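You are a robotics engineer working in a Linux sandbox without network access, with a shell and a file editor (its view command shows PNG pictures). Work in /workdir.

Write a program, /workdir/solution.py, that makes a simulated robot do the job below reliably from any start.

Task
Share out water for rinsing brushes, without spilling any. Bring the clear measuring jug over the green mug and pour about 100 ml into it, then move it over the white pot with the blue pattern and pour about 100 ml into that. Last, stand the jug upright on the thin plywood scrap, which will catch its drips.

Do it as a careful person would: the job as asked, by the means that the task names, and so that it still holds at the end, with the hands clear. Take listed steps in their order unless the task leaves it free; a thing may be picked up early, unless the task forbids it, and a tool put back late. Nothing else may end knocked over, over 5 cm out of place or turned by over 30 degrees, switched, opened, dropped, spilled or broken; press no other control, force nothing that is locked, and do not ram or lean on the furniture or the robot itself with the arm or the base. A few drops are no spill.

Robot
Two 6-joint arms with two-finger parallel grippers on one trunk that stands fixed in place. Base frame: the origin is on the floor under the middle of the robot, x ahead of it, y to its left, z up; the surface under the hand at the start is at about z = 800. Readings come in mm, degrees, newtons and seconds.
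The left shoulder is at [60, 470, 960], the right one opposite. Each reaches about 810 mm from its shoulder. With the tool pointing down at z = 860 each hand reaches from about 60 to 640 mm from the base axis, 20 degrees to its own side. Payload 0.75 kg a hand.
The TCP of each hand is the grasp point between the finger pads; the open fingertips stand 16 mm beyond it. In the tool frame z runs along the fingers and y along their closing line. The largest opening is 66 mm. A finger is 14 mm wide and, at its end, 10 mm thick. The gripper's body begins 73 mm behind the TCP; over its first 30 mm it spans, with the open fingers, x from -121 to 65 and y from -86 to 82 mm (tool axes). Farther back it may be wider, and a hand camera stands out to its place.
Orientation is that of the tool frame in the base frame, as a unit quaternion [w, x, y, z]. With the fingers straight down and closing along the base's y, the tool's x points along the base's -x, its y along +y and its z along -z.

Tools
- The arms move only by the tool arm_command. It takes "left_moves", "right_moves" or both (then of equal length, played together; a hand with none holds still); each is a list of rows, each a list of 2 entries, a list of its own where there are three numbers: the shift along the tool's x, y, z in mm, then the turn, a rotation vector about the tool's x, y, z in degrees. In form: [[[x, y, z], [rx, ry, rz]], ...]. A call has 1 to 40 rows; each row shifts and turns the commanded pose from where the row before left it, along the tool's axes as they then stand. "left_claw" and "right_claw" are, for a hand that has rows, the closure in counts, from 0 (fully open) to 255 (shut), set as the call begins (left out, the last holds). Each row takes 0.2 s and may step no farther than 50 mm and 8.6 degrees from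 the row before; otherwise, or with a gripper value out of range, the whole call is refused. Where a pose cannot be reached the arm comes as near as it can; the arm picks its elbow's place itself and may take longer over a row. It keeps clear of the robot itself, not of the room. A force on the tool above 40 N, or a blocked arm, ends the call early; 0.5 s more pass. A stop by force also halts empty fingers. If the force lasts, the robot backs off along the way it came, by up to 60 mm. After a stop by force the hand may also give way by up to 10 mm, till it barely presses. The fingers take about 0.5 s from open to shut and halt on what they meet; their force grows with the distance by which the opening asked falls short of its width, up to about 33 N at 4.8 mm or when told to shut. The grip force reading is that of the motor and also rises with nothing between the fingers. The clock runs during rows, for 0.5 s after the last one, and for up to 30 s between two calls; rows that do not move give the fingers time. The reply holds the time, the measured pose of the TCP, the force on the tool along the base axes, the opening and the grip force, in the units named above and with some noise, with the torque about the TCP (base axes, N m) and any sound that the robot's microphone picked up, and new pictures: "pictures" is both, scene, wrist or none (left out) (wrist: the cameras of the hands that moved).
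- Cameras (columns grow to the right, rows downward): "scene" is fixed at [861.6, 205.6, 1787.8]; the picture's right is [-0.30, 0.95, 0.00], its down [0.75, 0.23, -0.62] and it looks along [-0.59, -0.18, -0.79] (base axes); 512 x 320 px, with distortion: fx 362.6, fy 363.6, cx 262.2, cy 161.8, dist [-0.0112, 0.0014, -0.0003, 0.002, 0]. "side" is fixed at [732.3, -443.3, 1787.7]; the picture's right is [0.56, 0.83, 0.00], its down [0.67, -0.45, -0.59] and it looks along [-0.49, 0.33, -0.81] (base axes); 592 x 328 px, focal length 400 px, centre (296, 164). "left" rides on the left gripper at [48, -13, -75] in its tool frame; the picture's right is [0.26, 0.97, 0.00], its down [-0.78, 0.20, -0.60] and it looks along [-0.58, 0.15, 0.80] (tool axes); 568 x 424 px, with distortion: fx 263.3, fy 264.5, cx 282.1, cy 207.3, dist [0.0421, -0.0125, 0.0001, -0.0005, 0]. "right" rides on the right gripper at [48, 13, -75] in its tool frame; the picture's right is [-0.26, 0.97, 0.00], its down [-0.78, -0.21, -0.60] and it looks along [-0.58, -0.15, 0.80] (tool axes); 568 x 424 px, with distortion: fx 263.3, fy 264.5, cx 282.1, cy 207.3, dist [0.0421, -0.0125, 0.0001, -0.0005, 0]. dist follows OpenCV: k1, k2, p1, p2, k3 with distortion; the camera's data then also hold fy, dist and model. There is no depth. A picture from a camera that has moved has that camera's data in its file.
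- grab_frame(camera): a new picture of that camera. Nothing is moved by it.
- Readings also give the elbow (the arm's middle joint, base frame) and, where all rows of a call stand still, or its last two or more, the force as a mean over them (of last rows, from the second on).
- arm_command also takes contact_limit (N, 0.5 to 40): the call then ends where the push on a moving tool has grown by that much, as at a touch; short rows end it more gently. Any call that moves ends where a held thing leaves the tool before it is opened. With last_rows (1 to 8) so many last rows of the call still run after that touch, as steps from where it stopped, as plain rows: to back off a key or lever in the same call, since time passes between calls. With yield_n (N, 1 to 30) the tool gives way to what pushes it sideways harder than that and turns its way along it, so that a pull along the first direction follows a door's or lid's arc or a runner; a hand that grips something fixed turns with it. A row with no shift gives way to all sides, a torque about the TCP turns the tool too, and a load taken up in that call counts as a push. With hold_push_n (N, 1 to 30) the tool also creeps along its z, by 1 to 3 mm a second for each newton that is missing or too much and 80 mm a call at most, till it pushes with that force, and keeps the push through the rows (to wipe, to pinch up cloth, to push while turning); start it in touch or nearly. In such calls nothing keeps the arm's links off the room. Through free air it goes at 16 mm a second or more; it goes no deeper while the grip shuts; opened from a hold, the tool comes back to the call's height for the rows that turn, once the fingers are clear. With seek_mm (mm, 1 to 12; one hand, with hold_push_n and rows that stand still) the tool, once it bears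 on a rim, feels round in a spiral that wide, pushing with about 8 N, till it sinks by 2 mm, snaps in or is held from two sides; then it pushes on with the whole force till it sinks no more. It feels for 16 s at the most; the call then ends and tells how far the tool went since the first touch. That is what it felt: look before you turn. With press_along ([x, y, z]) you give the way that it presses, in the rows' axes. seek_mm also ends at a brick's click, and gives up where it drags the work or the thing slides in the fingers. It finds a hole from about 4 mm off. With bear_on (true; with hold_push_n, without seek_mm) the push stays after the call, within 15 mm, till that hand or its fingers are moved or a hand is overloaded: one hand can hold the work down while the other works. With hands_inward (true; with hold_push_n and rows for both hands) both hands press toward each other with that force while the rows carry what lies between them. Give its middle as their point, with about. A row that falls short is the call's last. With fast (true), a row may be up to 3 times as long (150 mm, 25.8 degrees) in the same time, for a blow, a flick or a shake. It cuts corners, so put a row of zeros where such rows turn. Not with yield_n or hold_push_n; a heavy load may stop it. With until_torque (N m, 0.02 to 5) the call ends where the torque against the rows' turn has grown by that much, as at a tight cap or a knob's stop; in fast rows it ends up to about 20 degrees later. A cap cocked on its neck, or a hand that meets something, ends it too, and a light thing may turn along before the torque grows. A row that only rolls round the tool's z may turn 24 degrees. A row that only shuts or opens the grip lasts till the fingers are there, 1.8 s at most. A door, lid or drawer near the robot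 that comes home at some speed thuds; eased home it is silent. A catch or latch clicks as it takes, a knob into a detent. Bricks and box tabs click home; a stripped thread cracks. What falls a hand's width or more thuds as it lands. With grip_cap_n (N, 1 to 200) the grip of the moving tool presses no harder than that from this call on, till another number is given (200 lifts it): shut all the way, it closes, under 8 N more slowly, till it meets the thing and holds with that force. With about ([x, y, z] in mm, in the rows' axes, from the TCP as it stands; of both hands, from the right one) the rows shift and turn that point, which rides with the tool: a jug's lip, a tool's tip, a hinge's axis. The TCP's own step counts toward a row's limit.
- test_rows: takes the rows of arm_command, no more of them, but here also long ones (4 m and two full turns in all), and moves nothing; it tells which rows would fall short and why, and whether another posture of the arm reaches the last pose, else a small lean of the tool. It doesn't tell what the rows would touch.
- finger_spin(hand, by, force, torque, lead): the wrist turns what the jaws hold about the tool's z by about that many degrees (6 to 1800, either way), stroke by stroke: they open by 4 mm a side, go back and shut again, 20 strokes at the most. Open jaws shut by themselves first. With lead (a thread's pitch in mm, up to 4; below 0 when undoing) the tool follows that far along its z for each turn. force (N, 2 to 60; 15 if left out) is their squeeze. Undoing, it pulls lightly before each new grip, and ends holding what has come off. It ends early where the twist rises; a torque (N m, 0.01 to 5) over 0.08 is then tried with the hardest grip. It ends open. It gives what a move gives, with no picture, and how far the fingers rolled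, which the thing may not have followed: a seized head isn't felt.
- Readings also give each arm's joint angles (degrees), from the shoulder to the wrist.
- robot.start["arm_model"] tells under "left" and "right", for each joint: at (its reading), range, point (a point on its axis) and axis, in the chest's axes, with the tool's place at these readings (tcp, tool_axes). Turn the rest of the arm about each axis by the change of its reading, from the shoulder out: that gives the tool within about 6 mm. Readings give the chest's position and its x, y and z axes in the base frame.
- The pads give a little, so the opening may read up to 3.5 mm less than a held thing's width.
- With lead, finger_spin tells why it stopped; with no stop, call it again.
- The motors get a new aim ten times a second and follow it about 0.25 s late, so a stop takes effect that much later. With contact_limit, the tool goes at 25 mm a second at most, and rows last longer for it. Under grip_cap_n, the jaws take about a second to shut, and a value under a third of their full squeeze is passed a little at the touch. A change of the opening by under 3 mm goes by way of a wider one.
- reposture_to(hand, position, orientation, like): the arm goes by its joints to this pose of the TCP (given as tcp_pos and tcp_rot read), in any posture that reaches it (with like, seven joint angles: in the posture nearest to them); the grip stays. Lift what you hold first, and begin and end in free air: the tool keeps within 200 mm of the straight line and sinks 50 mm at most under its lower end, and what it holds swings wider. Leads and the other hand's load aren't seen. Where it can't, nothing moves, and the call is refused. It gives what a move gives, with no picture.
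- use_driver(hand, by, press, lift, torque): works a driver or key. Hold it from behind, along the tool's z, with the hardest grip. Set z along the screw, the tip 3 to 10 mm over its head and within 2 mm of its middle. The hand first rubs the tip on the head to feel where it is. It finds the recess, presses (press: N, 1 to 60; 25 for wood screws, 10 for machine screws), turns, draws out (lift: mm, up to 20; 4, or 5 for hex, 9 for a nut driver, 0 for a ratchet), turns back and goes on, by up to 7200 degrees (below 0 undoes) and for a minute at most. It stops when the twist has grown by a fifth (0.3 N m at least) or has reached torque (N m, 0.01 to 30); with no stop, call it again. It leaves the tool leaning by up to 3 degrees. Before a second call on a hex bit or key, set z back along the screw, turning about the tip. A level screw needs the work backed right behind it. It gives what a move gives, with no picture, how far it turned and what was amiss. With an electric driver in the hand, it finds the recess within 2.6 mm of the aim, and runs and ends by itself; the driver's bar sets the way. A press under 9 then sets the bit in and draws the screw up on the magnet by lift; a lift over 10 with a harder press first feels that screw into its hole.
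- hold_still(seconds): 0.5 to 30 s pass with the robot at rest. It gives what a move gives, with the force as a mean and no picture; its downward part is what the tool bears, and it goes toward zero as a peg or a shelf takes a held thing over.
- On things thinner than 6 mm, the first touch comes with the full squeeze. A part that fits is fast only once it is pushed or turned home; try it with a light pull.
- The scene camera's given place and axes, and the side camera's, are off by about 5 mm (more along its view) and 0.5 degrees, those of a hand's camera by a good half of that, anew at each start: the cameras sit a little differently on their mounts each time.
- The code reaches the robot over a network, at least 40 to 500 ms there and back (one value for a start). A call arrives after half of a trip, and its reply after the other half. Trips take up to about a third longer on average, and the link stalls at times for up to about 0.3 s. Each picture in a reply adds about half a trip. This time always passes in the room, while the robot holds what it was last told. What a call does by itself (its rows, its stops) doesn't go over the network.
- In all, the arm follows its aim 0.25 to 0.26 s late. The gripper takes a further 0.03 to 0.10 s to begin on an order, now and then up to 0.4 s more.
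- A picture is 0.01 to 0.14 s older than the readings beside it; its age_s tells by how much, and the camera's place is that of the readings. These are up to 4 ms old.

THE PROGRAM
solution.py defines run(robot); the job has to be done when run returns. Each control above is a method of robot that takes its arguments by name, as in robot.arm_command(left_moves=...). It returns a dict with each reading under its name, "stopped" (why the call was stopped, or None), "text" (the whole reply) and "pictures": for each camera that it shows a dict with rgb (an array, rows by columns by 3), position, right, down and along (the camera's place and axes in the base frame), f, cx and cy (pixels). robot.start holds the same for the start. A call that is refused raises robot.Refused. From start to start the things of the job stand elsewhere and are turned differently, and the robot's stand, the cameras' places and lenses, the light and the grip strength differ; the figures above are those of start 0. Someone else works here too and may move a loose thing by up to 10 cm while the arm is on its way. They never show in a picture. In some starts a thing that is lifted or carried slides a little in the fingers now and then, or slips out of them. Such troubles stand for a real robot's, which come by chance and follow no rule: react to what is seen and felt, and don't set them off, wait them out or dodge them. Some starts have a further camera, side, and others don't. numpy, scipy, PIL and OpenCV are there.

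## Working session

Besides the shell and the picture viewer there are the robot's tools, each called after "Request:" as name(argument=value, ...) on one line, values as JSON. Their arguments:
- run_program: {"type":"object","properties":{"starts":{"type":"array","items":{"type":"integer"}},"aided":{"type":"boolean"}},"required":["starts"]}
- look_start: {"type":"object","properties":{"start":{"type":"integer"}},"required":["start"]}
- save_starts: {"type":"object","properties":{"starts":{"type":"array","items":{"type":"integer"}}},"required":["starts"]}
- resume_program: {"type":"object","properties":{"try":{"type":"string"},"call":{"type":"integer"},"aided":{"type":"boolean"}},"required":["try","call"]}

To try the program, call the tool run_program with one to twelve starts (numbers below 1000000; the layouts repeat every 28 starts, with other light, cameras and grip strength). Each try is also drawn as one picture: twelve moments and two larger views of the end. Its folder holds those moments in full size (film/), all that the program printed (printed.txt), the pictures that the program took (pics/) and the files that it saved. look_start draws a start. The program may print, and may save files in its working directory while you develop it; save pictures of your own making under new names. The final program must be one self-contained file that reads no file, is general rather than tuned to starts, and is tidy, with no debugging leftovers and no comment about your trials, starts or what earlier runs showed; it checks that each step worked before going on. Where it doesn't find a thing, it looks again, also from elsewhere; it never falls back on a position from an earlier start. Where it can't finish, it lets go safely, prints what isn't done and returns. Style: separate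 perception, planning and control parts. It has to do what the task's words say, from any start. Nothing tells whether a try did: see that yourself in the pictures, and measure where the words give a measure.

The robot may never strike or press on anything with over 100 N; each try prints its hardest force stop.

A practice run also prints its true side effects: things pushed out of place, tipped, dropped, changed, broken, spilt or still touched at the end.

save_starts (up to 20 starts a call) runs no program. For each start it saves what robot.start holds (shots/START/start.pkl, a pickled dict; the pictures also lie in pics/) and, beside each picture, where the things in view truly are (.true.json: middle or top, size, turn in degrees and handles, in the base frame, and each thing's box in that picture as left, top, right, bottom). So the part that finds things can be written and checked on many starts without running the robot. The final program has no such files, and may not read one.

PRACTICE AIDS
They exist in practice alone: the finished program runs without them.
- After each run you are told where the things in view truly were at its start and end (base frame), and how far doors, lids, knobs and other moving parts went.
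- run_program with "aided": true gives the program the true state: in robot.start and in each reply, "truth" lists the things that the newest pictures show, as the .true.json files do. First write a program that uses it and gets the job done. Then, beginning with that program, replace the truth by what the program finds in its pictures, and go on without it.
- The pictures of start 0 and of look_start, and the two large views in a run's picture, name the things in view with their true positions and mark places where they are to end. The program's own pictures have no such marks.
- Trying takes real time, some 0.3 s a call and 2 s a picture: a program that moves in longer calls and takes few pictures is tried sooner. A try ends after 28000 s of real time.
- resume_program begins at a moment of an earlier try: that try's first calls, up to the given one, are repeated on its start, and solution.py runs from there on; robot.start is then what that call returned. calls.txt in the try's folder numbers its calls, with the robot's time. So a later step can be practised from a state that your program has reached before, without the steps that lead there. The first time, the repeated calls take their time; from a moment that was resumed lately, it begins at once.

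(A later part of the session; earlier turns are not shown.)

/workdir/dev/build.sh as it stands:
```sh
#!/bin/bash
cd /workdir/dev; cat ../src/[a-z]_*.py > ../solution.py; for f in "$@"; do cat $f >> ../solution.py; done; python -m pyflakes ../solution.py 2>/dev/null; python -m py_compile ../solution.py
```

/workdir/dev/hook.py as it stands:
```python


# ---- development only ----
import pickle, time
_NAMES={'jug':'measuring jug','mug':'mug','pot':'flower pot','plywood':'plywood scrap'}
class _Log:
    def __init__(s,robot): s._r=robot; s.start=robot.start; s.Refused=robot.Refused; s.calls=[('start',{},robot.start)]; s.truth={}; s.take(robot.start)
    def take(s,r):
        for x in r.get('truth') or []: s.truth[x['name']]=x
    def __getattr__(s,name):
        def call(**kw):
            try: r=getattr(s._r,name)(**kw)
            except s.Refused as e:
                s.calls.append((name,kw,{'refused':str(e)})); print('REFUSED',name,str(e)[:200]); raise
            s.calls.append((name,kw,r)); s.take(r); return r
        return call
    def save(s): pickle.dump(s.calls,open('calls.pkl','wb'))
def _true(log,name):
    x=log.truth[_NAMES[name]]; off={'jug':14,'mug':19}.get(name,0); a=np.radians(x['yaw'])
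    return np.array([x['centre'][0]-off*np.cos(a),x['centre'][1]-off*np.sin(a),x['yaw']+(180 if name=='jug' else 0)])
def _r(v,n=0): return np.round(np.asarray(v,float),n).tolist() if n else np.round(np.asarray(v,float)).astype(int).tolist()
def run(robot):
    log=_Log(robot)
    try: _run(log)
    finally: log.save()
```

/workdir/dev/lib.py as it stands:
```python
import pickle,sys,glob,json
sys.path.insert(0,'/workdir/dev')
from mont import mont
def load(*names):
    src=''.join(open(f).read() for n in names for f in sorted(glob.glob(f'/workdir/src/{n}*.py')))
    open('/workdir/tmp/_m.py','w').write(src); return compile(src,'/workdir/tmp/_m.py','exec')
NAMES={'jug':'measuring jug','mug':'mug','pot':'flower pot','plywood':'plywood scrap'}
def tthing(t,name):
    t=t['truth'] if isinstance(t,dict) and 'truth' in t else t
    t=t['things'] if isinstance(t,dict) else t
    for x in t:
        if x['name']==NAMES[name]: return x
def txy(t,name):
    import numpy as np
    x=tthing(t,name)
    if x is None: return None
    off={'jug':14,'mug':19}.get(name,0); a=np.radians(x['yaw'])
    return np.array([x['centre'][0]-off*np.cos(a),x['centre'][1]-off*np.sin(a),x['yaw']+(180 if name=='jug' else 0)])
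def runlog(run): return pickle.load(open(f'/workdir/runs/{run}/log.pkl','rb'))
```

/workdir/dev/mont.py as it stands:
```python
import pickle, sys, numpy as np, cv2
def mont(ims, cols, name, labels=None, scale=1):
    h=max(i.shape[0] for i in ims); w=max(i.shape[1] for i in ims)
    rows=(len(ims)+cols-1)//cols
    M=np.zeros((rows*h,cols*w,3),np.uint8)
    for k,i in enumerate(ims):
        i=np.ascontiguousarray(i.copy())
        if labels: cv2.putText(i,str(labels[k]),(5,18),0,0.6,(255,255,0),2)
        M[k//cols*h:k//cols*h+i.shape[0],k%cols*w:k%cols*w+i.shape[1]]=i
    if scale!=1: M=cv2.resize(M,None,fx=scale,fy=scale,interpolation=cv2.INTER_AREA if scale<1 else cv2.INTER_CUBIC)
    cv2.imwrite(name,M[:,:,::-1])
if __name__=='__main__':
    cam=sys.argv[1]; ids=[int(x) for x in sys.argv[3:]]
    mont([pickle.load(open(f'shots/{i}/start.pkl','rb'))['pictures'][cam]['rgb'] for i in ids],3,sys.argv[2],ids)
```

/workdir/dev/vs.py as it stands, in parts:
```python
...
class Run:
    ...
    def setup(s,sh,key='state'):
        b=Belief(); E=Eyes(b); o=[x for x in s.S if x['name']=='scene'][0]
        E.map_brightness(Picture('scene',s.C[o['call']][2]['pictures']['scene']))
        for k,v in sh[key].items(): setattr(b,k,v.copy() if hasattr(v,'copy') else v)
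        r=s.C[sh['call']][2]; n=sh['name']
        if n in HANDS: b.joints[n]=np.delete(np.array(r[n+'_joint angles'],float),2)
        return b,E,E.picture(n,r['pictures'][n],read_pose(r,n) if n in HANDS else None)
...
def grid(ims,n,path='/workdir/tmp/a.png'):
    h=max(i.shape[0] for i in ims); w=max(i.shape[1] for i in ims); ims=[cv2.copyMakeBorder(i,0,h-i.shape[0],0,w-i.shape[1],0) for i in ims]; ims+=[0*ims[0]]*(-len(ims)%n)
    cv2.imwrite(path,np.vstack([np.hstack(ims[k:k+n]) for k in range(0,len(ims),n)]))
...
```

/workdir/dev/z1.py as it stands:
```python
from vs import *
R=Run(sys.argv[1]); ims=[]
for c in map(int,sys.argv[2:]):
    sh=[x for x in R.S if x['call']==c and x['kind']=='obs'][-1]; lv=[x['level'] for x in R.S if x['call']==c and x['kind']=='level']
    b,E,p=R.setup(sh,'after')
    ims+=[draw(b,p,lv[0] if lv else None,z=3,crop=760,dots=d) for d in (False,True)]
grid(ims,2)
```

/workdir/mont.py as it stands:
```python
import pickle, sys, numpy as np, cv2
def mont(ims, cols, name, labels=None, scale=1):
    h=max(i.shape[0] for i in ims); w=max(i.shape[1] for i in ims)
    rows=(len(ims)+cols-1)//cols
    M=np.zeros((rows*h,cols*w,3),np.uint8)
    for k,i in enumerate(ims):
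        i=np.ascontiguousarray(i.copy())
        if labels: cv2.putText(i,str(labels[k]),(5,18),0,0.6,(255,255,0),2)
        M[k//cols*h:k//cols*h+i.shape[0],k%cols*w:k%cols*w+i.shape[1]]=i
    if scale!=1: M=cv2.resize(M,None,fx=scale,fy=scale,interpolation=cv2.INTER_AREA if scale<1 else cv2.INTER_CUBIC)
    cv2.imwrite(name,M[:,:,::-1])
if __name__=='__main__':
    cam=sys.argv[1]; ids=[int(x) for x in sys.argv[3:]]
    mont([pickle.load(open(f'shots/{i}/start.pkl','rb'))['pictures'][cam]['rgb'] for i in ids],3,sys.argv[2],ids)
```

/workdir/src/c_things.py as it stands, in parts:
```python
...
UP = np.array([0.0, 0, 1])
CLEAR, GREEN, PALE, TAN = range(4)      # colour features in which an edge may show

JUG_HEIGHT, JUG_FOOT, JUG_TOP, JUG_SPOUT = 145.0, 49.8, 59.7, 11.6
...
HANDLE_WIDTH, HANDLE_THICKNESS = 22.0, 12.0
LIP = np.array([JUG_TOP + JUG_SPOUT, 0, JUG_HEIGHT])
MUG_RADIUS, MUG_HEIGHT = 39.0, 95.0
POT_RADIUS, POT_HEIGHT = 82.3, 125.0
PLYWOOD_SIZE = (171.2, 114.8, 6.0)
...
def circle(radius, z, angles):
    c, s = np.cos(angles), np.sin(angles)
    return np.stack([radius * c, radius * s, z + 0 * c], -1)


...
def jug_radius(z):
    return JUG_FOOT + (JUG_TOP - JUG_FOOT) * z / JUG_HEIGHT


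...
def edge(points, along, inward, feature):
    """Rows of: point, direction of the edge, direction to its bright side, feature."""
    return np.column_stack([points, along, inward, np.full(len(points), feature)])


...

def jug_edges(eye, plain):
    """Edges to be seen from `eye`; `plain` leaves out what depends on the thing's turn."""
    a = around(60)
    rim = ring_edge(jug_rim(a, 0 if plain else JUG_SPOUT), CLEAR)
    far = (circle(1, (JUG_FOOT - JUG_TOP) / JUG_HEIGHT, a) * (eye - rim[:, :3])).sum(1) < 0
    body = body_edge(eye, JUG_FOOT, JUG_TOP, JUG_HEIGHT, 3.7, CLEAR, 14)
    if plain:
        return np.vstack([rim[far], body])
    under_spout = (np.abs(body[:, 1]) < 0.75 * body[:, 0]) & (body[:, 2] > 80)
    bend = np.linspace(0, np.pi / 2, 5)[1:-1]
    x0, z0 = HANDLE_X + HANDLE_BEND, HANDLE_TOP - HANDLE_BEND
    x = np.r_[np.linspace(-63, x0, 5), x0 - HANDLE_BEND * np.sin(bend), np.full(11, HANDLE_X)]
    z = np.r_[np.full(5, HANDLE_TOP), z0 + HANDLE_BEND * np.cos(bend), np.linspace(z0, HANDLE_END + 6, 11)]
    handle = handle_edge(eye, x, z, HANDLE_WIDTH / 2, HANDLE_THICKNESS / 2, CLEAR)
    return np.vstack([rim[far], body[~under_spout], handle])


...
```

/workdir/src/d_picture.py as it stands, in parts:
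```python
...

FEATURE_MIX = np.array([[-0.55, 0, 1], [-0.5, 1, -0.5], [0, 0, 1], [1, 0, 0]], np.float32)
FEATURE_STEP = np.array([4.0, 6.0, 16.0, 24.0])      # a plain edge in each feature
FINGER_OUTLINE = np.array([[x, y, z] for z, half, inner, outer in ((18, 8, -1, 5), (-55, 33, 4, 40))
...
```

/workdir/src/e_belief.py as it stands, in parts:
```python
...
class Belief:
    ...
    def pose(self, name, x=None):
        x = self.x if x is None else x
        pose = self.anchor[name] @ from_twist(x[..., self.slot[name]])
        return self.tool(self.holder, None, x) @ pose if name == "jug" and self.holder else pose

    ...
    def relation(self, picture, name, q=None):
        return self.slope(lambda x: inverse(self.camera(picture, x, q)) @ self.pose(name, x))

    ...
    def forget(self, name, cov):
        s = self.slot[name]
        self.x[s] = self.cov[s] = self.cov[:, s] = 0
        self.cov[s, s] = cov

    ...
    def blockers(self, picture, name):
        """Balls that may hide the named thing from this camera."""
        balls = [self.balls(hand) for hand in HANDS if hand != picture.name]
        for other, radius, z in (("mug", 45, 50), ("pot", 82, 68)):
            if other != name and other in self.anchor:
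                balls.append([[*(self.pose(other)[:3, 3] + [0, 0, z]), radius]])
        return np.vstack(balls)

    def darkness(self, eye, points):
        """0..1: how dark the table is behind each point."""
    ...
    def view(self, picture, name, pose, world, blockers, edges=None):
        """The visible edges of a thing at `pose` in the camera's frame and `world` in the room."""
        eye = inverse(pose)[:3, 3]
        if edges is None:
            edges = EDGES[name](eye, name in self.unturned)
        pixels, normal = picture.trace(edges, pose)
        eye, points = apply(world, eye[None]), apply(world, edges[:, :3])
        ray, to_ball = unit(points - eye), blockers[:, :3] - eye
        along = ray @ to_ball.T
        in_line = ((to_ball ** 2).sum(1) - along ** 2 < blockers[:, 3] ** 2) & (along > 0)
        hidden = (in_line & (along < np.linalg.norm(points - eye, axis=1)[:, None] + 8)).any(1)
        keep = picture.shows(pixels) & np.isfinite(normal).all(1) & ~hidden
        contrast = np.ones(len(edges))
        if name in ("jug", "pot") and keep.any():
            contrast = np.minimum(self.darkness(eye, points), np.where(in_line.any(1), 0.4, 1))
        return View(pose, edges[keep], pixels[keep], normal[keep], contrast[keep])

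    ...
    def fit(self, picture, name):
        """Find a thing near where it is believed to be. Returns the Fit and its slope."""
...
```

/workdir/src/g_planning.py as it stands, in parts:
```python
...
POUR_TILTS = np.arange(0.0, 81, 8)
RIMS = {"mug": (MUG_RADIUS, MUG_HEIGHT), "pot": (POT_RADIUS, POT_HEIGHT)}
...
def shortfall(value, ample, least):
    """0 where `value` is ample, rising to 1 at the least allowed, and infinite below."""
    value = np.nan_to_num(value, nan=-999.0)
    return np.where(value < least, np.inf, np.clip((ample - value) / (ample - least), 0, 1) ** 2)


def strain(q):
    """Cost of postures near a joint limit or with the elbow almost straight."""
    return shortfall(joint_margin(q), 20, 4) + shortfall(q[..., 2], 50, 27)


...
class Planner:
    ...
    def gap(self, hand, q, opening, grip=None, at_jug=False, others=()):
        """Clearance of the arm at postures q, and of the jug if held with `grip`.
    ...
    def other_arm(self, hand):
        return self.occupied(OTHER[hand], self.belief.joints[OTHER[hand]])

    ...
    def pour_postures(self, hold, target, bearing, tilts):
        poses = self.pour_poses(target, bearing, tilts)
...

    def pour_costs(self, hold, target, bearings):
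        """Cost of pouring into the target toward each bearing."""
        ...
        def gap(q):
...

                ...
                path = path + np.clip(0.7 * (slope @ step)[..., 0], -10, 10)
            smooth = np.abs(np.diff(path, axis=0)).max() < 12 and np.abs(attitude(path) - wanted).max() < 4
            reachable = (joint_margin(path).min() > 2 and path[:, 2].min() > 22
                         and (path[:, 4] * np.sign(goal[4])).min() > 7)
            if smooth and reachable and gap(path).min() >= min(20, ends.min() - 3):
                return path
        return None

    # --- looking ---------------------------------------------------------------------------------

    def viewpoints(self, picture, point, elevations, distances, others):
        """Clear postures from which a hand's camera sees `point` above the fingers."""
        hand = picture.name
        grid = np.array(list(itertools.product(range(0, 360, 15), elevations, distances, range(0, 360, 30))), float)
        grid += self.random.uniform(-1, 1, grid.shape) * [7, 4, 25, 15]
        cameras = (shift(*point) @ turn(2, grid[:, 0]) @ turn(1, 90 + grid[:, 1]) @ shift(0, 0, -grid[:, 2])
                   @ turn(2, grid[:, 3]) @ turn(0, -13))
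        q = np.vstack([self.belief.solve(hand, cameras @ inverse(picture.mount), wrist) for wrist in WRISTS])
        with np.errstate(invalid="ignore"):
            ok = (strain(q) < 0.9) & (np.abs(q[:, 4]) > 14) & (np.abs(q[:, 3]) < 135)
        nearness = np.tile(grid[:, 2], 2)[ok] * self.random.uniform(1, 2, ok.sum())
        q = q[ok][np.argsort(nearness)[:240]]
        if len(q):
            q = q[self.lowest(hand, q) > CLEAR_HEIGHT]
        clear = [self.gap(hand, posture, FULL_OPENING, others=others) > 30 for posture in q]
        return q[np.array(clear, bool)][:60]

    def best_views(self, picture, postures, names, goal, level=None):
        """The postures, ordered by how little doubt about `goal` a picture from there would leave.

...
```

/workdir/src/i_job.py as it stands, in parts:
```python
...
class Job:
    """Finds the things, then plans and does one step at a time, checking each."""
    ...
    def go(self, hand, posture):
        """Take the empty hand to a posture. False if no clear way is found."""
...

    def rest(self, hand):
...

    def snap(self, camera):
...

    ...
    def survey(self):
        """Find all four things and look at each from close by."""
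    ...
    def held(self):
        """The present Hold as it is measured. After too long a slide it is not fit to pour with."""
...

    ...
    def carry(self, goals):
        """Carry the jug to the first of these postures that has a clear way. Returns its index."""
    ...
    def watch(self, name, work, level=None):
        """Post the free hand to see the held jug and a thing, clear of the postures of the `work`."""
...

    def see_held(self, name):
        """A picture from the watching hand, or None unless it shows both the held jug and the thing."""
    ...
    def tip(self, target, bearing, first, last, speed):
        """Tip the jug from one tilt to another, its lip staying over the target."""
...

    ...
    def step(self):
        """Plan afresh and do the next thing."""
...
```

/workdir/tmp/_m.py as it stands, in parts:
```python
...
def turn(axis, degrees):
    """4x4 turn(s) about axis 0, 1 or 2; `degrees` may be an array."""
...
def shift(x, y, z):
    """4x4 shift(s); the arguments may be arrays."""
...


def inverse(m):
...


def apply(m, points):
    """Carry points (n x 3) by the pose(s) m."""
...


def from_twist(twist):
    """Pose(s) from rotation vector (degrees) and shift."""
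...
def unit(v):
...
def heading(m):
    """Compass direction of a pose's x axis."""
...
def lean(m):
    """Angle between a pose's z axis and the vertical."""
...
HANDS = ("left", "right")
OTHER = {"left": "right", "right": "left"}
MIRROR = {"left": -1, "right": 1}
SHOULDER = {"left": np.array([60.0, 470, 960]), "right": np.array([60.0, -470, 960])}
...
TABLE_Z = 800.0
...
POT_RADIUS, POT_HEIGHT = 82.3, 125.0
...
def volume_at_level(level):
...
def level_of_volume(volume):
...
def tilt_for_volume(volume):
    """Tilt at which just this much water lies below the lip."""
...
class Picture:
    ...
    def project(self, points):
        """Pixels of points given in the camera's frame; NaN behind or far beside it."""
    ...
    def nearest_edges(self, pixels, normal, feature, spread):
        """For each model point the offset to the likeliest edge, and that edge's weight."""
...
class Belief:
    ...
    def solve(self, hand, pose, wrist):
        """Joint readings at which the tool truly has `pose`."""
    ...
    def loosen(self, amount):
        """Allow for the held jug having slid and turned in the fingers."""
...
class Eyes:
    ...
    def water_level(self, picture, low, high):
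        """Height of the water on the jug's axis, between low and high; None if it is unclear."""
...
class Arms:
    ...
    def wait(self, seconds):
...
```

```bash
cd /workdir; python - <<'E'
import re
p='src/c_things.py'; s=open(p).read()
s=s.replace('''LIP = np.array([JUG_TOP + JUG_SPOUT, 0, JUG_HEIGHT])
''','''LIP = np.array([JUG_TOP + JUG_SPOUT, 0, JUG_HEIGHT])
SCALE = np.array([20.3, 36.4, 52.0, 67.1, 81.4, 95.3, 108.7, 121.9])    # heights of its marks, 125 ml apart
''')
s=s.replace('''def jug_edges(eye, plain):''','''def scale_edges(eye):
    """Borders of the red strokes and numbers on the jug's wall, where they are legible."""
    rows = []
    for angles, heights, half, across in (((71, 75), SCALE, 0.6, False), ((82,), SCALE[1::2], 0.6, False),
                                          ((91, 95, 99), SCALE[1::2], 2.9, False), ((95,), SCALE[1:6:2], 6.2, True)):
        a, z = (grid.ravel() for grid in np.meshgrid(np.radians(angles), heights))
        points, round_about = circle(jug_radius(z), z, a), circle(1, 0, a + np.pi / 2)
        along, out = (0 * points + UP, round_about) if across else (round_about, 0 * points + UP)
        distance, ray = np.linalg.norm(eye - points, axis=1), unit(eye - points)
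        facing = np.abs((circle(1, 0, a) * ray).sum(1))
        blurred = np.hypot(half, distance / 270 / np.linalg.norm(np.cross(ray, out), axis=1))[:, None]
        legible = distance < 600 * facing ** 0.7
        rows += [edge(points + side * blurred * out, along, side * out, GREEN)[legible] for side in (-1, 1)]
    return np.vstack(rows)


def jug_edges(eye, plain):''')
s=s.replace("return np.vstack([rim[far], body[~under_spout], handle])","return np.vstack([rim[far], body[~under_spout], handle, scale_edges(eye)])")
open(p,'w').write(s)
p='src/e_belief.py'; s=open(p).read()
s=s.replace('''            contrast = np.minimum(self.darkness(eye, points), np.where(in_line.any(1), 0.4, 1))
''','''            behind = np.minimum(self.darkness(eye, points), np.where(in_line.any(1), 0.4, 1))
            contrast = np.where(edges[:, 9] == CLEAR, behind, 1)
''')
open(p,'w').write(s)
E
cd dev; cat > z4.py <<'E'
from vs import *
R=Run(sys.argv[1])
for sh in R.S:
    if sh['kind']!='obs' or sh['name'] not in HANDS or 'jug' not in sh['focus']: continue
    b,E,p=R.setup(sh,'state'); b.forget('shake',np.diag(b.PRIORS['shake']**2)); f,_=b.fit(p,'jug'); m=from_twist(f.twist); pose=b.relation(p,'jug')[0]@m
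    v=b.view(p,'jug',pose,b.pose('jug')@m,b.blockers(p,'jug'))
    if len(v.edges)<12: continue
    off,fo=p.nearest_edges(v.pixels,v.normal,v.edges[:,9],1); ink=v.edges[:,9]==GREEN; on=(np.abs(off)<.9)&(fo>.3)
    L=E.water_level(p,15,60) if lean(b.pose('jug'))<10 else None
    print(sh['call'],f'{f.share:.2f} {f.expected:.0f} ink {on[ink].sum()}/{ink.sum()} off {off[ink&on].mean() if (ink&on).any() else 0:.2f} clear {on[~ink].sum()}/{(~ink).sum()} off {off[~ink&on].mean():.2f}',inverse(pose)[:3,3],f.twist,L)
E
python z4.py 017_start14; python z1.py 017_start14 35 86
```

```text
17 0.88 82 ink 0/0 off 0.00 clear 76/86 off 0.03 [ 68.  -33.4 325. ] [ 0.3  0.6 -1.2 -1.5  2.8  0.3] 44.0
21 0.83 108 ink 0/0 off 0.00 clear 91/122 off -0.04 [-135.7   68.3  295.1] [ 0.1  0.3 -1.4 -0.8  2.5 -1.1] None
25 0.56 73 ink 32/52 off 0.24 clear 14/45 off -0.00 [-109.8 -139.8   69. ] [-0.1  0.1 -0.1 -0.6 -0.3 -0.2] 42.5
35 0.59 136 ink 40/70 off 0.08 clear 61/96 off 0.07 [ 31.9 233.5 222.5] [-1.   0.6 -1.6 -1.  -1.8  3. ] 41.25
37 0.53 147 ink 28/70 off -0.01 clear 60/105 off -0.03 [-136.2  235.5  209.4] [ 0.9 -1.2 -0.5  0.   0.1  1.3] None
40 0.51 146 ink 28/70 off -0.08 clear 62/108 off 0.02 [-161.9  231.9  174.2] [ 0.1 -0.4  0.2 -1.5  1.8  1. ] None
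45 0.63 137 ink 42/70 off 0.04 clear 64/96 off 0.08 [ 39.3 232.5 222.6] [-0.4  0.6 -0.2  0.2 -1.1 -0.9] 35.25
48 0.52 147 ink 24/68 off -0.05 clear 65/107 off -0.02 [-146.6  232.3  209.6] [-0.1 -0.6 -0.1  0.6 -1.  -0.2] None
51 0.56 148 ink 27/70 off 0.01 clear 76/110 off 0.02 [-163.9  230.4  166.9] [ 0.1 -0.1  0.1 -1.   1.4  0.4] None
56 0.63 137 ink 47/70 off 0.09 clear 58/96 off 0.11 [ 41.3 233.4 220.2] [-0.   0.4 -0.4 -0.4 -1.4  0.1] 30.5
59 0.52 147 ink 26/70 off -0.14 clear 66/106 off 0.01 [-148.7  235.6  200.2] [ 0.6 -0.4  0.3  0.1  0.1 -0.2] None
62 0.55 149 ink 27/70 off -0.04 clear 71/111 off 0.02 [-163.5  230.3  165.6] [-0.3 -0.4  0.1 -0.4  0.5  1. ] None
67 0.61 137 ink 39/70 off -0.01 clear 67/97 off 0.12 [ 47.2 230.4 222.1] [-0.1  0.5  0.2 -1.  -0.8 -0.7] 29.5
72 0.43 53 ink 0/0 off 0.00 clear 39/102 off 0.08 [-313.5   65.7  158.5] [ 1.5 -1.  -0.   3.9  2.   0.1] None
79 0.34 50 ink 0/0 off 0.00 clear 32/100 off 0.10 [-379.7   53.4  159.2] [ 0.4  0.7 -0.8  0.3 -7.2 -2.8] None
86 0.49 65 ink 0/0 off 0.00 clear 48/110 off 0.02 [-317.2   80.6  189.3] [-0.1  0.5  0.2  0.2  1.1  0.3] None
88 0.37 66 ink 0/0 off 0.00 clear 27/82 off -0.04 [-314.5   79.8 -125.8] [ 0.5  2.5 -0.4  0.8  1.  -6.1] None
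```

```bash
cd /workdir/dev; cat > z5.py <<'E'
from vs import *
R=Run(sys.argv[1]); ims=[]
for c in map(int,sys.argv[2:]):
    sh=[x for x in R.S if x['call']==c and x['kind']=='obs'][-1]
    b,E,p=R.setup(sh,'state'); b.forget('shake',np.diag(b.PRIORS['shake']**2)); f,_=b.fit(p,'jug'); m=from_twist(f.twist); pose=b.relation(p,'jug')[0]@m
    v=b.view(p,'jug',pose,b.pose('jug')@m,b.blockers(p,'jug')); off,fo=p.nearest_edges(v.pixels,v.normal,v.edges[:,9],1); on=(np.abs(off)<.9)&(fo>.3)
    z=4; cen=p.project(apply(pose,np.array([[0,50,75.]])))[0]*z
    for im in (p.rgb[...,::-1],np.repeat(np.clip(160+30*p.features[...,1:2],0,255),3,2).astype(np.uint8)):
        im=cv2.resize(im,None,fx=z,fy=z,interpolation=cv2.INTER_CUBIC).copy()
        for px,o in zip(v.pixels,on): cv2.circle(im,tuple(np.rint((px+.5)*z-.5).astype(int).tolist()),1,(0,255,0) if o else (0,0,255),-1)
        ims.append(cv2.getRectSubPix(im,(800,700),tuple(cen.tolist())))
grid(ims,2)
E
python z5.py 017_start14 45 25
```

```text
(no output)
```

View /workdir/tmp/a.png

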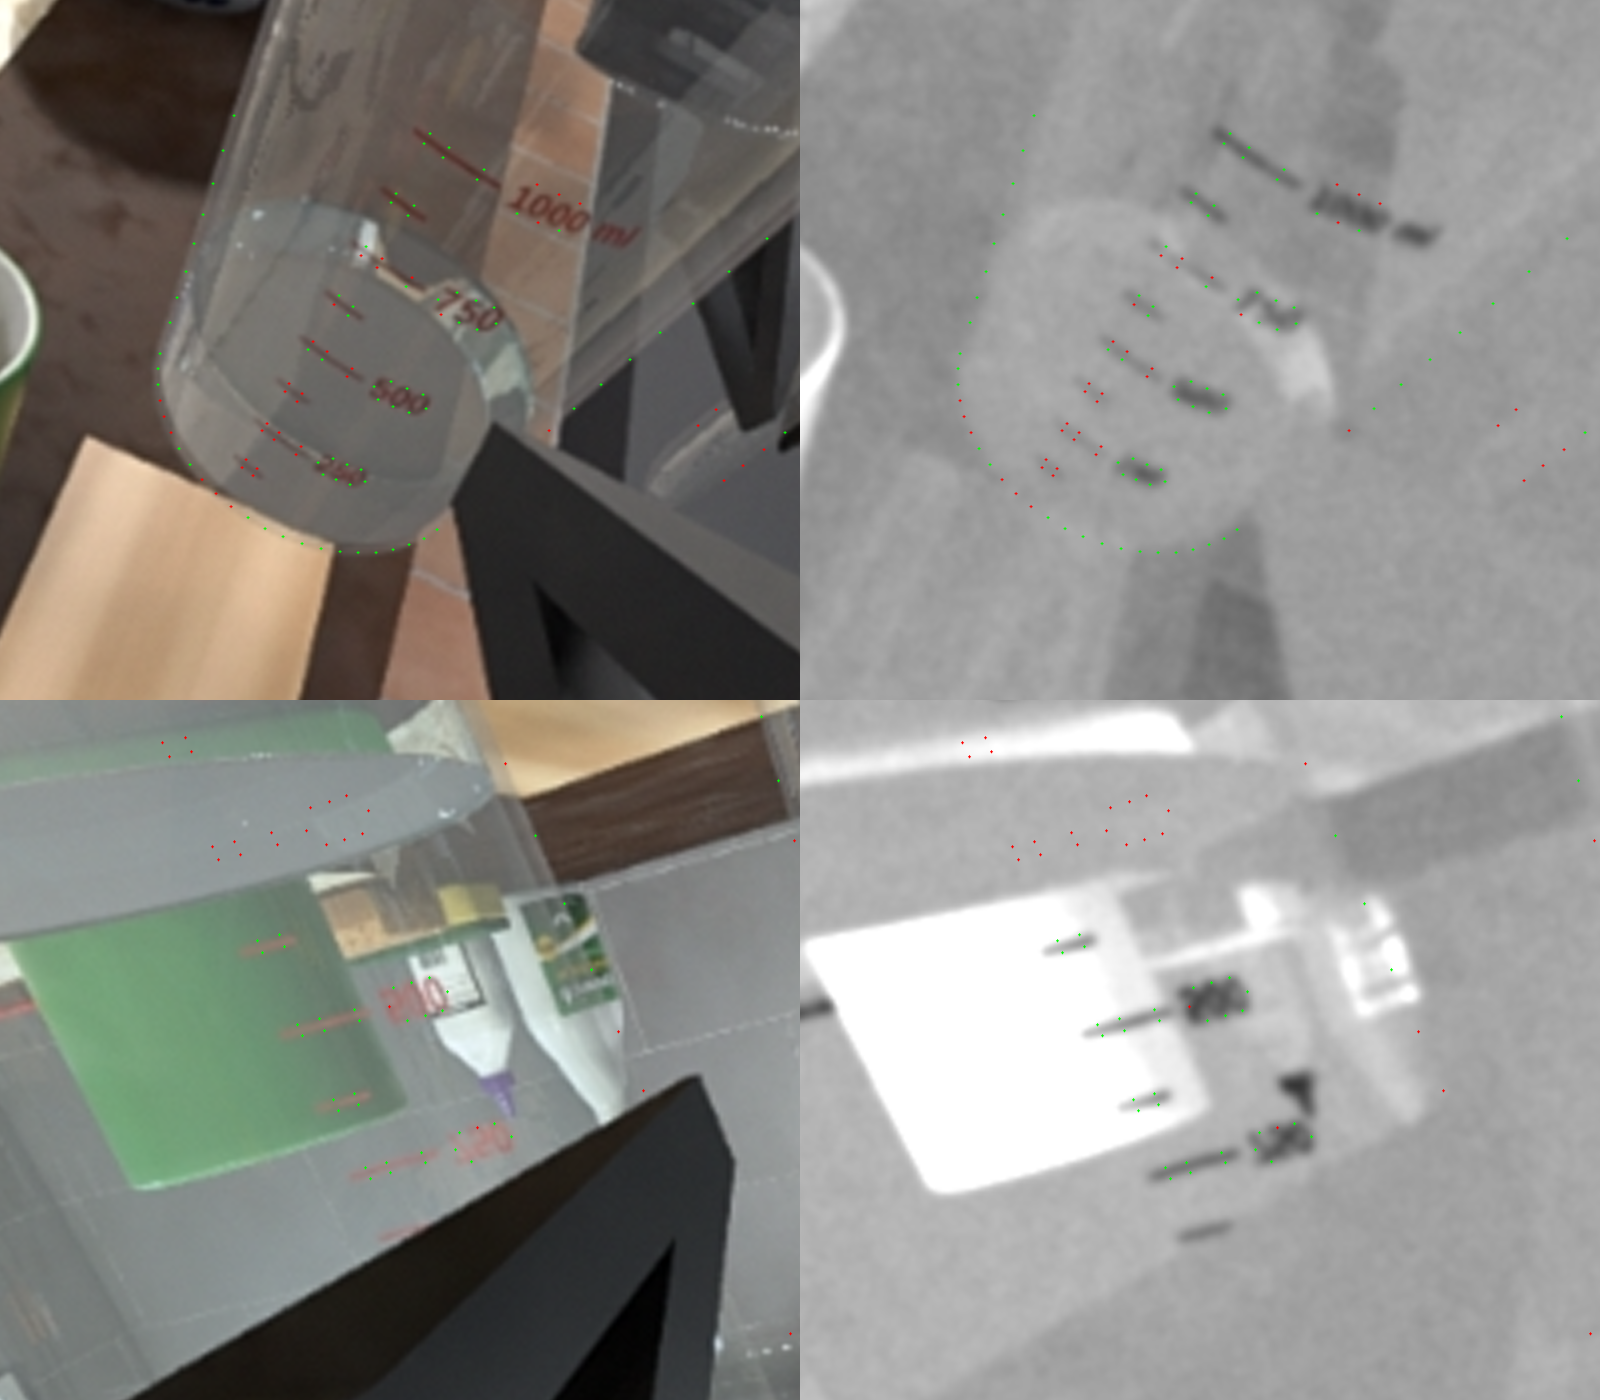

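```bash
cd /workdir; python - <<'E'
p='src/c_things.py'; s=open(p).read()
s=s.replace("CLEAR, GREEN, PALE, TAN = range(4)      #","CLEAR, GREEN, PALE, TAN, RED = range(5)     #")
a=s.index("def scale_edges"); b=s.index("def jug_edges")
s=s[:a]+'''def scale_edges(eye):
    """Borders of the red strokes and numbers on the jug's wall, where they are legible."""
    rows = []
    for angles, heights, half, across in (((71, 75), SCALE, 0.6, False), ((82,), SCALE[1::2], 0.6, False),
                                          ((91, 95, 99), SCALE[1:6:2], 2.9, False),
                                          ((91, 96, 101), SCALE[7:], 2.2, False), ((95,), SCALE[1:6:2], 6.0, True)):
        a, z = (grid.ravel() for grid in np.meshgrid(np.radians(angles), heights))
        points, round_about = circle(jug_radius(z), z, a), circle(1, 0, a + np.pi / 2)
        along, out = (0 * points + UP, round_about) if across else (round_about, 0 * points + UP)
        distance, ray = np.linalg.norm(eye - points, axis=1), unit(eye - points)
        facing = (circle(1, 0, a) * ray).sum(1)
        blurred = np.hypot(half, distance / 250 / np.linalg.norm(np.cross(ray, out), axis=1))[:, None]
        legible = (distance < 560 * np.abs(facing) ** 0.7) & ((facing > 0) | (z > 60))
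        rows += [edge(points + side * blurred * out, along, -side * out, RED)[legible] for side in (-1, 1)]
    return np.vstack(rows)


'''+s[b:]
open(p,'w').write(s)
p='src/d_picture.py'; s=open(p).read()
s=s.replace("[0, 0, 1], [1, 0, 0]], np.float32)","[0, 0, 1], [1, 0, 0], [0.5, -1, 0.5]], np.float32)")
s=s.replace("np.array([4.0, 6.0, 16.0, 24.0])      #","np.array([4.0, 6.0, 16.0, 24.0, 2.8])     #")
open(p,'w').write(s)
E
cd dev; sed -i 's/==GREEN/==RED/' z4.py; python z4.py 017_start14
```

```text
17 0.88 82 ink 0/0 off 0.00 clear 76/86 off 0.03 [ 68.  -33.4 325. ] [ 0.3  0.6 -1.2 -1.5  2.8  0.3] 44.0
21 0.83 108 ink 0/0 off 0.00 clear 91/122 off -0.04 [-135.7   68.3  295.1] [ 0.1  0.3 -1.4 -0.8  2.5 -1.1] None
25 0.74 52 ink 29/30 off -0.24 clear 17/45 off -0.09 [-109.7 -139.3   69.2] [-0.1  0.1 -0.1 -0.8 -0.8 -0.3] 42.75
35 0.78 137 ink 66/70 off -0.19 clear 60/97 off 0.11 [ 32.2 233.2 222.6] [-1.1  0.5 -1.6 -0.7 -1.7  3.1] 41.5
37 0.68 145 ink 51/68 off -0.19 clear 59/105 off -0.06 [-136.3  235.3  209.9] [ 0.8 -1.3 -0.5  0.1 -0.1  1.2] None
40 0.66 142 ink 49/68 off -0.11 clear 64/108 off 0.01 [-162.   231.8  175.1] [-0.  -0.4  0.2 -1.4  1.3  0.9] None
45 0.82 137 ink 67/70 off -0.14 clear 66/96 off 0.08 [ 39.2 232.4 222.8] [-0.4  0.6 -0.3  0.2 -1.2 -0.9] 35.0
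48 0.64 145 ink 43/66 off -0.13 clear 61/107 off -0.03 [-146.6  232.1  210.1] [-0.2 -0.7 -0.1  0.7 -1.2 -0.2] None
51 0.71 146 ink 49/68 off -0.17 clear 74/110 off 0.01 [-163.9  230.5  167.7] [-0.1 -0.1  0.2 -0.9  1.   0.3] None
56 0.79 137 ink 69/70 off -0.14 clear 57/96 off 0.09 [ 41.4 233.3 220.4] [-0.1  0.4 -0.4 -0.4 -1.5  0. ] 30.25
59 0.66 145 ink 45/68 off -0.13 clear 65/106 off 0.01 [-148.5  235.5  201.1] [ 0.4 -0.4  0.3  0.2 -0.3 -0.3] None
62 0.67 147 ink 42/68 off -0.12 clear 70/111 off -0.01 [-163.6  230.4  166.5] [-0.5 -0.4  0.1 -0.3 -0.1  0.8] None
67 0.79 137 ink 67/70 off -0.11 clear 63/97 off 0.11 [ 47.8 230.3 222.3] [-0.2  0.5  0.3 -1.  -0.9 -0.7] 29.25
72 0.43 53 ink 0/0 off 0.00 clear 39/102 off 0.08 [-313.5   65.7  158.5] [ 1.5 -1.  -0.   3.9  2.   0.1] None
79 0.34 50 ink 0/0 off 0.00 clear 32/100 off 0.10 [-379.7   53.4  159.2] [ 0.4  0.7 -0.8  0.3 -7.2 -2.8] None
86 0.49 65 ink 0/0 off 0.00 clear 48/110 off 0.02 [-317.2   80.6  189.3] [-0.1  0.5  0.2  0.2  1.1  0.3] None
88 0.37 66 ink 0/0 off 0.00 clear 27/82 off -0.04 [-314.5   79.8 -125.8] [ 0.5  2.5 -0.4  0.8  1.  -6.1] None
```

```bash
cd /workdir; python - <<'E'
p='src/g_planning.py'; s=open(p).read()
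s=s.replace('''    # --- looking ---------------------------------------------------------------------------------
''','''    # --- looking ---------------------------------------------------------------------------------

    def stations(self, hold):
        """Postures that show the upright jug to the other hand's camera, the nearest good one first."""
        b, hand = self.belief, hold.hand
        jug, swings = b.pose("jug"), np.arange(-40, 91, 10)
        upright = shift(*jug[:2, 3], max(jug[2, 3], TABLE_Z + POT_HEIGHT + 25)) @ turn(2, heading(jug))
        poses = shift(*SHOULDER[hand]) @ turn(2, MIRROR[hand] * swings) @ shift(*-SHOULDER[hand]) @ upright
        q = b.solve(hand, poses @ inverse(hold.grip), hold.wrist)
        reach = np.linalg.norm(poses[:, :2, 3] - SHOULDER[OTHER[hand]][:2], axis=1)
        cost = (np.abs(swings) + np.maximum(np.abs(reach - 570) - 70, 0) / 2 + np.maximum(300 - poses[:, 0, 3], 0) / 3
                + 10 * strain(q) + 10 * shortfall(self.gap(hand, q, b.opening[hand], hold.grip), 25, 12))
        return q[np.argsort(cost)[:np.isfinite(cost).sum()]]
''')
open(p,'w').write(s)
E
cat > dev/y2.py <<'E'
exec(open('/dev/null').read()) if False else None
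_SHOTS=[]
def _state(b): return dict(x=b.x.copy(),cov=b.cov.copy(),anchor=dict(b.anchor),unturned=set(b.unturned),holder=b.holder,joints=dict(b.joints),opening=dict(b.opening))
def _run(log):
    j=Job(log); b=j.belief; E=j.eyes; P=j.planner; A=j.arms; obs=E.observe; pic=E.picture; tag=['']
    def picture(name,data,tool=None):
        p=pic(name,data,tool); p.call=len(log.calls)-1; return p
    def observe(p,focus=()):
        st=_state(b); seen=obs(p,focus)
        _SHOTS.append(dict(kind='obs',tag=tag[0],call=p.call,name=p.name,focus=list(focus),state=st,after=_state(b),seen={k:(round(f.share,2),round(f.expected)) for k,f in seen.items()})); return seen
    E.picture,E.observe=picture,observe
    def views(hand,n,t,vol):
        tag[0]=t; sample=E.samples[hand]; out=[]
        if b.holder: b.loosen(1)
        q=P.viewpoints(sample,apply(b.pose('jug'),np.array([[-5,0,60.]]))[0],(18,30,42),(190,240,290),P.other_arm(hand))
        q=P.best_views(sample,q,['jug'],lambda x:b.pose('jug',x),level_of_volume(vol))
        for k in (0,1,3,6,10,15,20)[:n]:
            if k<len(q) and j.go(hand,q[k]):
                p=j.snap(hand); seen=E.observe(p,['jug']); L=E.water_level(p,10,70); out.append(L and round(volume_at_level(L)))
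        print(t,len(q),out); tag[0]=''
    try:
        j.survey()
        seed=int(abs(b.pose('jug')[0,3])*7+abs(log.start['right_tcp_pos'][0])*10)
        keep,W=PLAN[min(PLAN,key=lambda k:math.dist(k,b.pose('jug')[:2,3]))]
        near=min(HANDS,key=lambda h:math.dist(b.pose('jug')[:3,3],SHOULDER[h])); j.rest(OTHER[near]); views(near,4,'stand',300)
        for _ in range(3):
            if not j.hold: j.step()
        H=j.hold.hand
        j.carry(P.stations(j.held())); views(OTHER[H],4,'full',300)
        RIMS['plywood']=(40,100); bearings=np.arange(0,360,10); costs=P.pour_costs(j.held(),'plywood',bearings)
        bearings=bearings[np.argsort(costs)[:min(8,np.isfinite(costs).sum())]]; works=P.pour_postures(j.held(),'plywood',bearings,POUR_TILTS)
        c=j.carry(works[:,0]); bearing=bearings[c]; j.watch('plywood',works[c,::2]); j.see_held('plywood')
        brink,full=tilt_for_volume(300)-5,(tilt_for_volume(keep)+3 if keep else 90)
        j.tip('plywood',bearing,0,brink,A.CAREFUL); tag[0]='brink'; j.see_held('plywood')
        j.tip('plywood',bearing,brink,full,A.SLOW); tag[0]='tilt'
        if W: A.wait(W)
        j.see_held('plywood'); t=log.truth['measuring jug']; v=np.array(t['centre'])-t['handles'][0]
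        print('keep',keep,'wait',W,'cmd',round(full,1),'reached',round(lean(b.pose('jug')),1),'true',t['tilt']); tag[0]=''
        j.tip('plywood',bearing,full,0,A.CAREFUL); A.wait(1.5)
        if keep: j.carry(P.stations(j.held())); views(OTHER[H],5,'after',keep)
    finally: pickle.dump(_SHOTS,open('shots.pkl','wb'))
E
sed -i '1d' dev/y2.py
cd dev; python - <<'E'
from lib import *
import numpy as np
for s in range(28):
    t=json.load(open(glob.glob(f'/workdir/shots/{s}/pics/*scene.true.json')[0]))
    print(s,*[f"{n} {np.round(txy(t,n)).astype(int).tolist() if txy(t,n) is not None else None}" for n in NAMES], len(glob.glob(f'/workdir/shots/{s}/pics/*side.png')))
E
```

```text
0 jug [449, -137, 152] mug [300, -23, 93] pot [378, -413, -159] plywood [312, 184, 150] 1
1 jug [459, -199, 284] mug [497, 77, -69] pot [416, -515, 177] plywood [336, 112, 89] 1
2 jug [469, -99, 301] mug [418, 153, -80] pot [377, -433, 90] plywood [298, 170, -90] 1
3 jug [505, -119, 226] mug [392, 51, 5] pot [510, -333, 99] plywood [431, 253, -179] 1
4 jug [465, -65, 343] mug [431, 138, -77] pot [514, -278, -146] plywood [386, 325, 30] 1
5 jug [441, -113, 112] mug [428, 113, 92] pot [298, -395, 77] plywood [274, 67, 86] 1
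6 jug [401, -158, 55] mug [507, 165, 113] pot [502, -383, -178] plywood [313, 163, 114] 1
7 jug [348, -81, 328] mug [367, 125, -98] pot [483, -357, 147] plywood [398, 290, -45] 1
8 jug [455, -90, 39] mug [513, 216, -153] pot [464, -382, -158] plywood [310, 145, -75] 1
9 jug [350, -107, 29] mug [438, 60, 172] pot [504, -359, -104] plywood [387, 242, 152] 1
10 jug [565, -121, 344] mug [515, 40, 162] pot [433, -325, -120] plywood [348, 159, -91] 1
11 jug [311, -75, 280] mug [498, 88, -50] pot [517, -347, 82] plywood [324, 154, -64] 1
12 jug [522, -83, 82] mug [502, 108, -109] pot [469, -431, 94] plywood [350, 146, 85] 1
13 jug [452, -83, 259] mug [411, 163, -86] pot [410, -359, 144] plywood [294, 170, -90] 1
14 jug [341, -120, 359] mug [462, 50, 80] pot [488, -397, 51] plywood [341, 82, -89] 1
15 jug [427, -85, 336] mug [437, 76, -6] pot [549, -400, -124] plywood [495, 291, 80] 1
16 jug [335, -57, 257] mug [498, 103, -104] pot [467, -394, -40] plywood [333, 205, -83] 1
17 jug [355, -115, 341] mug [466, 40, 167] pot [440, -403, 9] plywood [364, 222, -174] 1
18 jug [368, -78, 98] mug [504, 127, 161] pot [338, -432, 71] plywood [322, 118, -80] 1
19 jug [336, -133, 62] mug [510, 40, 58] pot [432, -378, -139] plywood [337, 65, 170] 1
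20 jug [441, -209, 335] mug [508, 16, 140] pot [376, -465, -158] plywood [354, 265, -45] 1
21 jug [448, -124, 37] mug [468, 124, 169] pot [422, -367, 138] plywood [302, 170, -90] 1
22 jug [446, -11, 93] mug [549, 174, -50] pot [483, -238, 76] plywood [384, 277, 98] 1
23 jug [440, -209, 183] mug [404, 26, -180] pot [432, -460, 78] plywood [435, 193, 108] 1
24 jug [446, -97, 101] mug [346, 123, -105] pot [498, -326, -165] plywood [382, 259, 176] 1
25 jug [317, -192, 135] mug [489, -20, -22] pot [509, -446, -153] plywood [431, 144, 174] 1
26 jug [419, -152, 259] mug [537, 90, -126] pot [456, -379, -47] plywood [355, 170, -90] 1
27 jug [468, -165, 351] mug [498, 13, 125] pot [517, -397, 81] plywood [305, 80, 100] 1
```

```bash
cd /workdir/dev; cat >> y2.py <<'E'
PLAN={(341,-120):(200,2),(355,-115):(0,6),(448,-124):(100,2),(468,-165):(200,10),(336,-133):(100,10),(401,-158):(200,0)}
E
./build.sh hook.py y2.py
```

```text
(no output)
```

Request:
run_program(starts=[14,17,21,27,19,6], aided=true)

```text
start 14: the program ran to its end; ended at 218 s after 62 calls; force stops 0; side effects: spilled 87 ml or g; spilled 87 ml, and the words allow no drop; jug is still touched; something was spilt; picture: runs/018_start14/film.png
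truly, at the start (base frame, mm): measuring jug middle [327.0, -120.0, 872.0], turned 179.0 degrees; mug middle [465.0, 69.0, 847.0], turned 80.0 degrees; flower pot middle [488.0, -397.0, 863.0], turned 51.0 degrees; plywood scrap middle [341.0, 82.0, 803.0], turned -89.0 degrees
truly, at the end (base frame, mm): measuring jug middle [290.0, 25.0, 1019.0], turned -179.0 degrees; mug middle [465.0, 69.0, 847.0], turned 80.0 degrees; flower pot middle [488.0, -397.0, 863.0], turned 51.0 degrees; plywood scrap middle [341.0, 82.0, 803.0], turned -89.0 degrees; spray bottle trigger middle [583.0, 674.0, 1025.0], turned to -0.0 degrees (shut 0.0, open 20.0)
truly, parts that move: spray bottle trigger turns from 0 (shut) to 20 (open) degrees: -0 at the start, -0 to -0 on the way, -0 at the end; measuring tape slides from 0 (shut) to 50 (open) mm: 50 at the start, 44 to 50 on the way, 50 at the end; measuring tape hook slides from 0 (shut) to 50 (open) mm: 50 at the start, 50 to 50 on the way, 50 at the end
stand 0 []
DBG jug right 11 ['mug', 'pot'] True
full 8 [315, 317, None, None]
keep 200 wait 2 cmd 66.0 reached 65.8 true 64
after 0 []

start 17: the program crashed; ended at 149 s after 41 calls; force stops 0; side effects: jug is still touched; picture: runs/018_start17/film.png
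truly, at the start (base frame, mm): measuring jug middle [342.0, -110.0, 872.0], turned 161.0 degrees; mug middle [447.0, 44.0, 847.0], turned 167.0 degrees; flower pot middle [440.0, -403.0, 863.0], turned 9.0 degrees; plywood scrap middle [364.0, 222.0, 803.0], turned -174.0 degrees
truly, at the end (base frame, mm): measuring jug middle [342.0, -106.0, 1025.0], turned 164.0 degrees; mug middle [447.0, 44.0, 847.0], turned 167.0 degrees; flower pot middle [440.0, -403.0, 863.0], turned 9.0 degrees; plywood scrap middle [364.0, 222.0, 803.0], turned -174.0 degrees; spray bottle trigger middle [556.0, 752.0, 1025.0], turned to -0.0 degrees (shut 0.0, open 20.0)
truly, parts that move: measuring tape hook slides from 0 (shut) to 50 (open) mm: 50 at the start, 50 to 50 on the way, 50 at the end; measuring tape slides from 0 (shut) to 50 (open) mm: 50 at the start, 44 to 50 on the way, 50 at the end; spray bottle trigger turns from 0 (shut) to 20 (open) degrees: -0 at the start, -0 to -0 on the way, -0 at the end
stand 0 []
DBG jug right 11 ['mug', 'pot'] True
full 2 [329, 37]
Traceback (most recent call last):
  File "solution.py", line 1884, in run
    try: _run(log)
         ~~~~^^^^^
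  File "solution.py", line 1916, in _run
    c=j.carry(works[:,0]); bearing=bearings[c]; j.watch('plywood',works[c,::2]); j.see_held('plywood')
  File "solution.py", line 1678, in carry
    raise Trouble("there is no clear way to carry the jug")
<run_path>.Trouble: there is no clear way to carry the jug

start 21: the program ran to its end; ended at 181 s after 52 calls; force stops 0; side effects: spilled 179 ml or g; spilled 179 ml, and the words allow no drop; jug is still touched; something was spilt; picture: runs/018_start21/film.png
truly, at the start (base frame, mm): measuring jug middle [437.0, -132.0, 872.0], turned -143.0 degrees; mug middle [449.0, 128.0, 847.0], turned 169.0 degrees; flower pot middle [422.0, -367.0, 863.0], turned 138.0 degrees; plywood scrap middle [302.0, 170.0, 803.0], turned -90.0 degrees
truly, at the end (base frame, mm): measuring jug middle [328.0, 28.0, 1027.0], turned -79.0 degrees; mug middle [449.0, 128.0, 847.0], turned 169.0 degrees; flower pot middle [422.0, -367.0, 863.0], turned 138.0 degrees; plywood scrap middle [302.0, 170.0, 803.0], turned -90.0 degrees; measuring tape hook middle [720.0, -9.0, 817.0], slid to 50.0 (shut 0.0, open 50.0)
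truly, parts that move: measuring tape slides from 0 (shut) to 50 (open) mm: 50 at the start, 0 to 50 on the way, 50 at the end; measuring tape hook slides from 0 (shut) to 50 (open) mm: 50 at the start, 50 to 50 on the way, 50 at the end
stand 0 []
DBG jug right 13 ['mug', 'pot'] True
full 0 []
keep 100 wait 2 cmd 72.0 reached 71.4 true 71
after 0 []

start 27: the program ran to its end; ended at 240 s after 62 calls; force stops 0; side effects: spilled 118 ml or g; spilled 118 ml, and the words allow no drop; jug is still touched; something was spilt; picture: runs/018_start27/film.png
truly, at the start (base frame, mm): measuring jug middle [454.0, -163.0, 872.0], turned 171.0 degrees; mug middle [487.0, 29.0, 847.0], turned 125.0 degrees; flower pot middle [517.0, -397.0, 863.0], turned 81.0 degrees; plywood scrap middle [305.0, 80.0, 803.0], turned 100.0 degrees; spray bottle middle [590.0, 637.0, 935.0], turned -80.0 degrees; sponge middle [600.0, 463.0, 816.0]; sanding block middle [600.0, 358.0, 815.0], turned -172.0 degrees; glue bottle middle [690.0, 658.0, 887.0], turned -170.0 degrees
truly, at the end (base frame, mm): measuring jug middle [270.0, -19.0, 1024.0], turned -160.0 degrees; mug middle [487.0, 29.0, 847.0], turned 125.0 degrees; flower pot middle [517.0, -397.0, 863.0], turned 81.0 degrees; plywood scrap middle [305.0, 80.0, 803.0], turned 100.0 degrees
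truly, parts that move: measuring tape hook slides from 0 (shut) to 50 (open) mm: 50 at the start, 50 to 50 on the way, 50 at the end; measuring tape slides from 0 (shut) to 50 (open) mm: 50 at the start, 44 to 50 on the way, 50 at the end; spray bottle trigger turns from 0 (shut) to 20 (open) degrees: -0 at the start, -0 to -0 on the way, -0 at the end
stand 0 []
DBG jug right 11 ['mug', 'pot'] True
full 0 []
keep 200 wait 10 cmd 66.0 reached 66.0 true 66
after 2 [None, 209]

start 19: the program ran to its end; ended at 234 s after 65 calls; force stops 0; side effects: spilled 198 ml or g; spilled 198 ml, and the words allow no drop; jug is still touched; something was spilt; picture: runs/018_start19/film.png
truly, at the start (base frame, mm): measuring jug middle [329.0, -145.0, 872.0], turned -118.0 degrees; mug middle [520.0, 56.0, 847.0], turned 58.0 degrees; flower pot middle [432.0, -378.0, 863.0], turned -139.0 degrees; plywood scrap middle [337.0, 65.0, 803.0], turned 170.0 degrees; spray bottle trigger middle [557.0, 702.0, 1025.0], turned to -0.0 degrees (shut 0.0, open 20.0); spray bottle middle [564.0, 665.0, 935.0], turned -80.0 degrees; sponge middle [574.0, 490.0, 816.0]; sanding block middle [574.0, 385.0, 815.0], turned -172.0 degrees
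truly, at the end (base frame, mm): measuring jug middle [335.0, -76.0, 1022.0], turned -90.0 degrees; mug middle [520.0, 56.0, 847.0], turned 58.0 degrees; flower pot middle [432.0, -378.0, 863.0], turned -139.0 degrees; plywood scrap middle [337.0, 65.0, 803.0], turned 170.0 degrees
truly, parts that move: spray bottle trigger turns from 0 (shut) to 20 (open) degrees: -0 at the start, -0 to -0 on the way, -0 at the end; measuring tape slides from 0 (shut) to 50 (open) mm: 50 at the start, 44 to 50 on the way, 50 at the end; measuring tape hook slides from 0 (shut) to 50 (open) mm: 50 at the start, 50 to 50 on the way, 50 at the end; tape release button slides from 0 (shut) to 3 (open) mm: -0 at the start, -0 to -0 on the way, -0 at the end
stand 0 []
DBG jug right 13 ['mug', 'pot'] True
full 2 [313, None]
keep 100 wait 10 cmd 72.0 reached 71.2 true 72
after 1 [129]

start 6: the program ran to its end; ended at 217 s after 56 calls; force stops 0; side effects: spilled 110 ml or g; spilled 110 ml, and the words allow no drop; jug is still touched; something was spilt; picture: runs/018_start6/film.png
truly, at the start (base frame, mm): measuring jug middle [393.0, -169.0, 872.0], turned -125.0 degrees; mug middle [500.0, 182.0, 847.0], turned 113.0 degrees; flower pot middle [502.0, -383.0, 863.0], turned -178.0 degrees; plywood scrap middle [313.0, 163.0, 803.0], turned 114.0 degrees
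truly, at the end (base frame, mm): measuring jug middle [335.0, 25.0, 1020.0], turned -79.0 degrees; mug middle [500.0, 182.0, 847.0], turned 113.0 degrees; flower pot middle [502.0, -383.0, 863.0], turned -178.0 degrees; plywood scrap middle [313.0, 163.0, 803.0], turned 114.0 degrees; measuring tape hook middle [720.0, -9.0, 817.0], slid to 50.0 (shut 0.0, open 50.0)
truly, parts that move: measuring tape slides from 0 (shut) to 50 (open) mm: 50 at the start, 44 to 50 on the way, 50 at the end; measuring tape hook slides from 0 (shut) to 50 (open) mm: 50 at the start, 50 to 50 on the way, 50 at the end
stand 0 []
DBG jug right 12 ['mug', 'pot'] True
full 2 [None, 299]
keep 200 wait 0 cmd 66.0 reached 65.6 true 66
after 0 []
```

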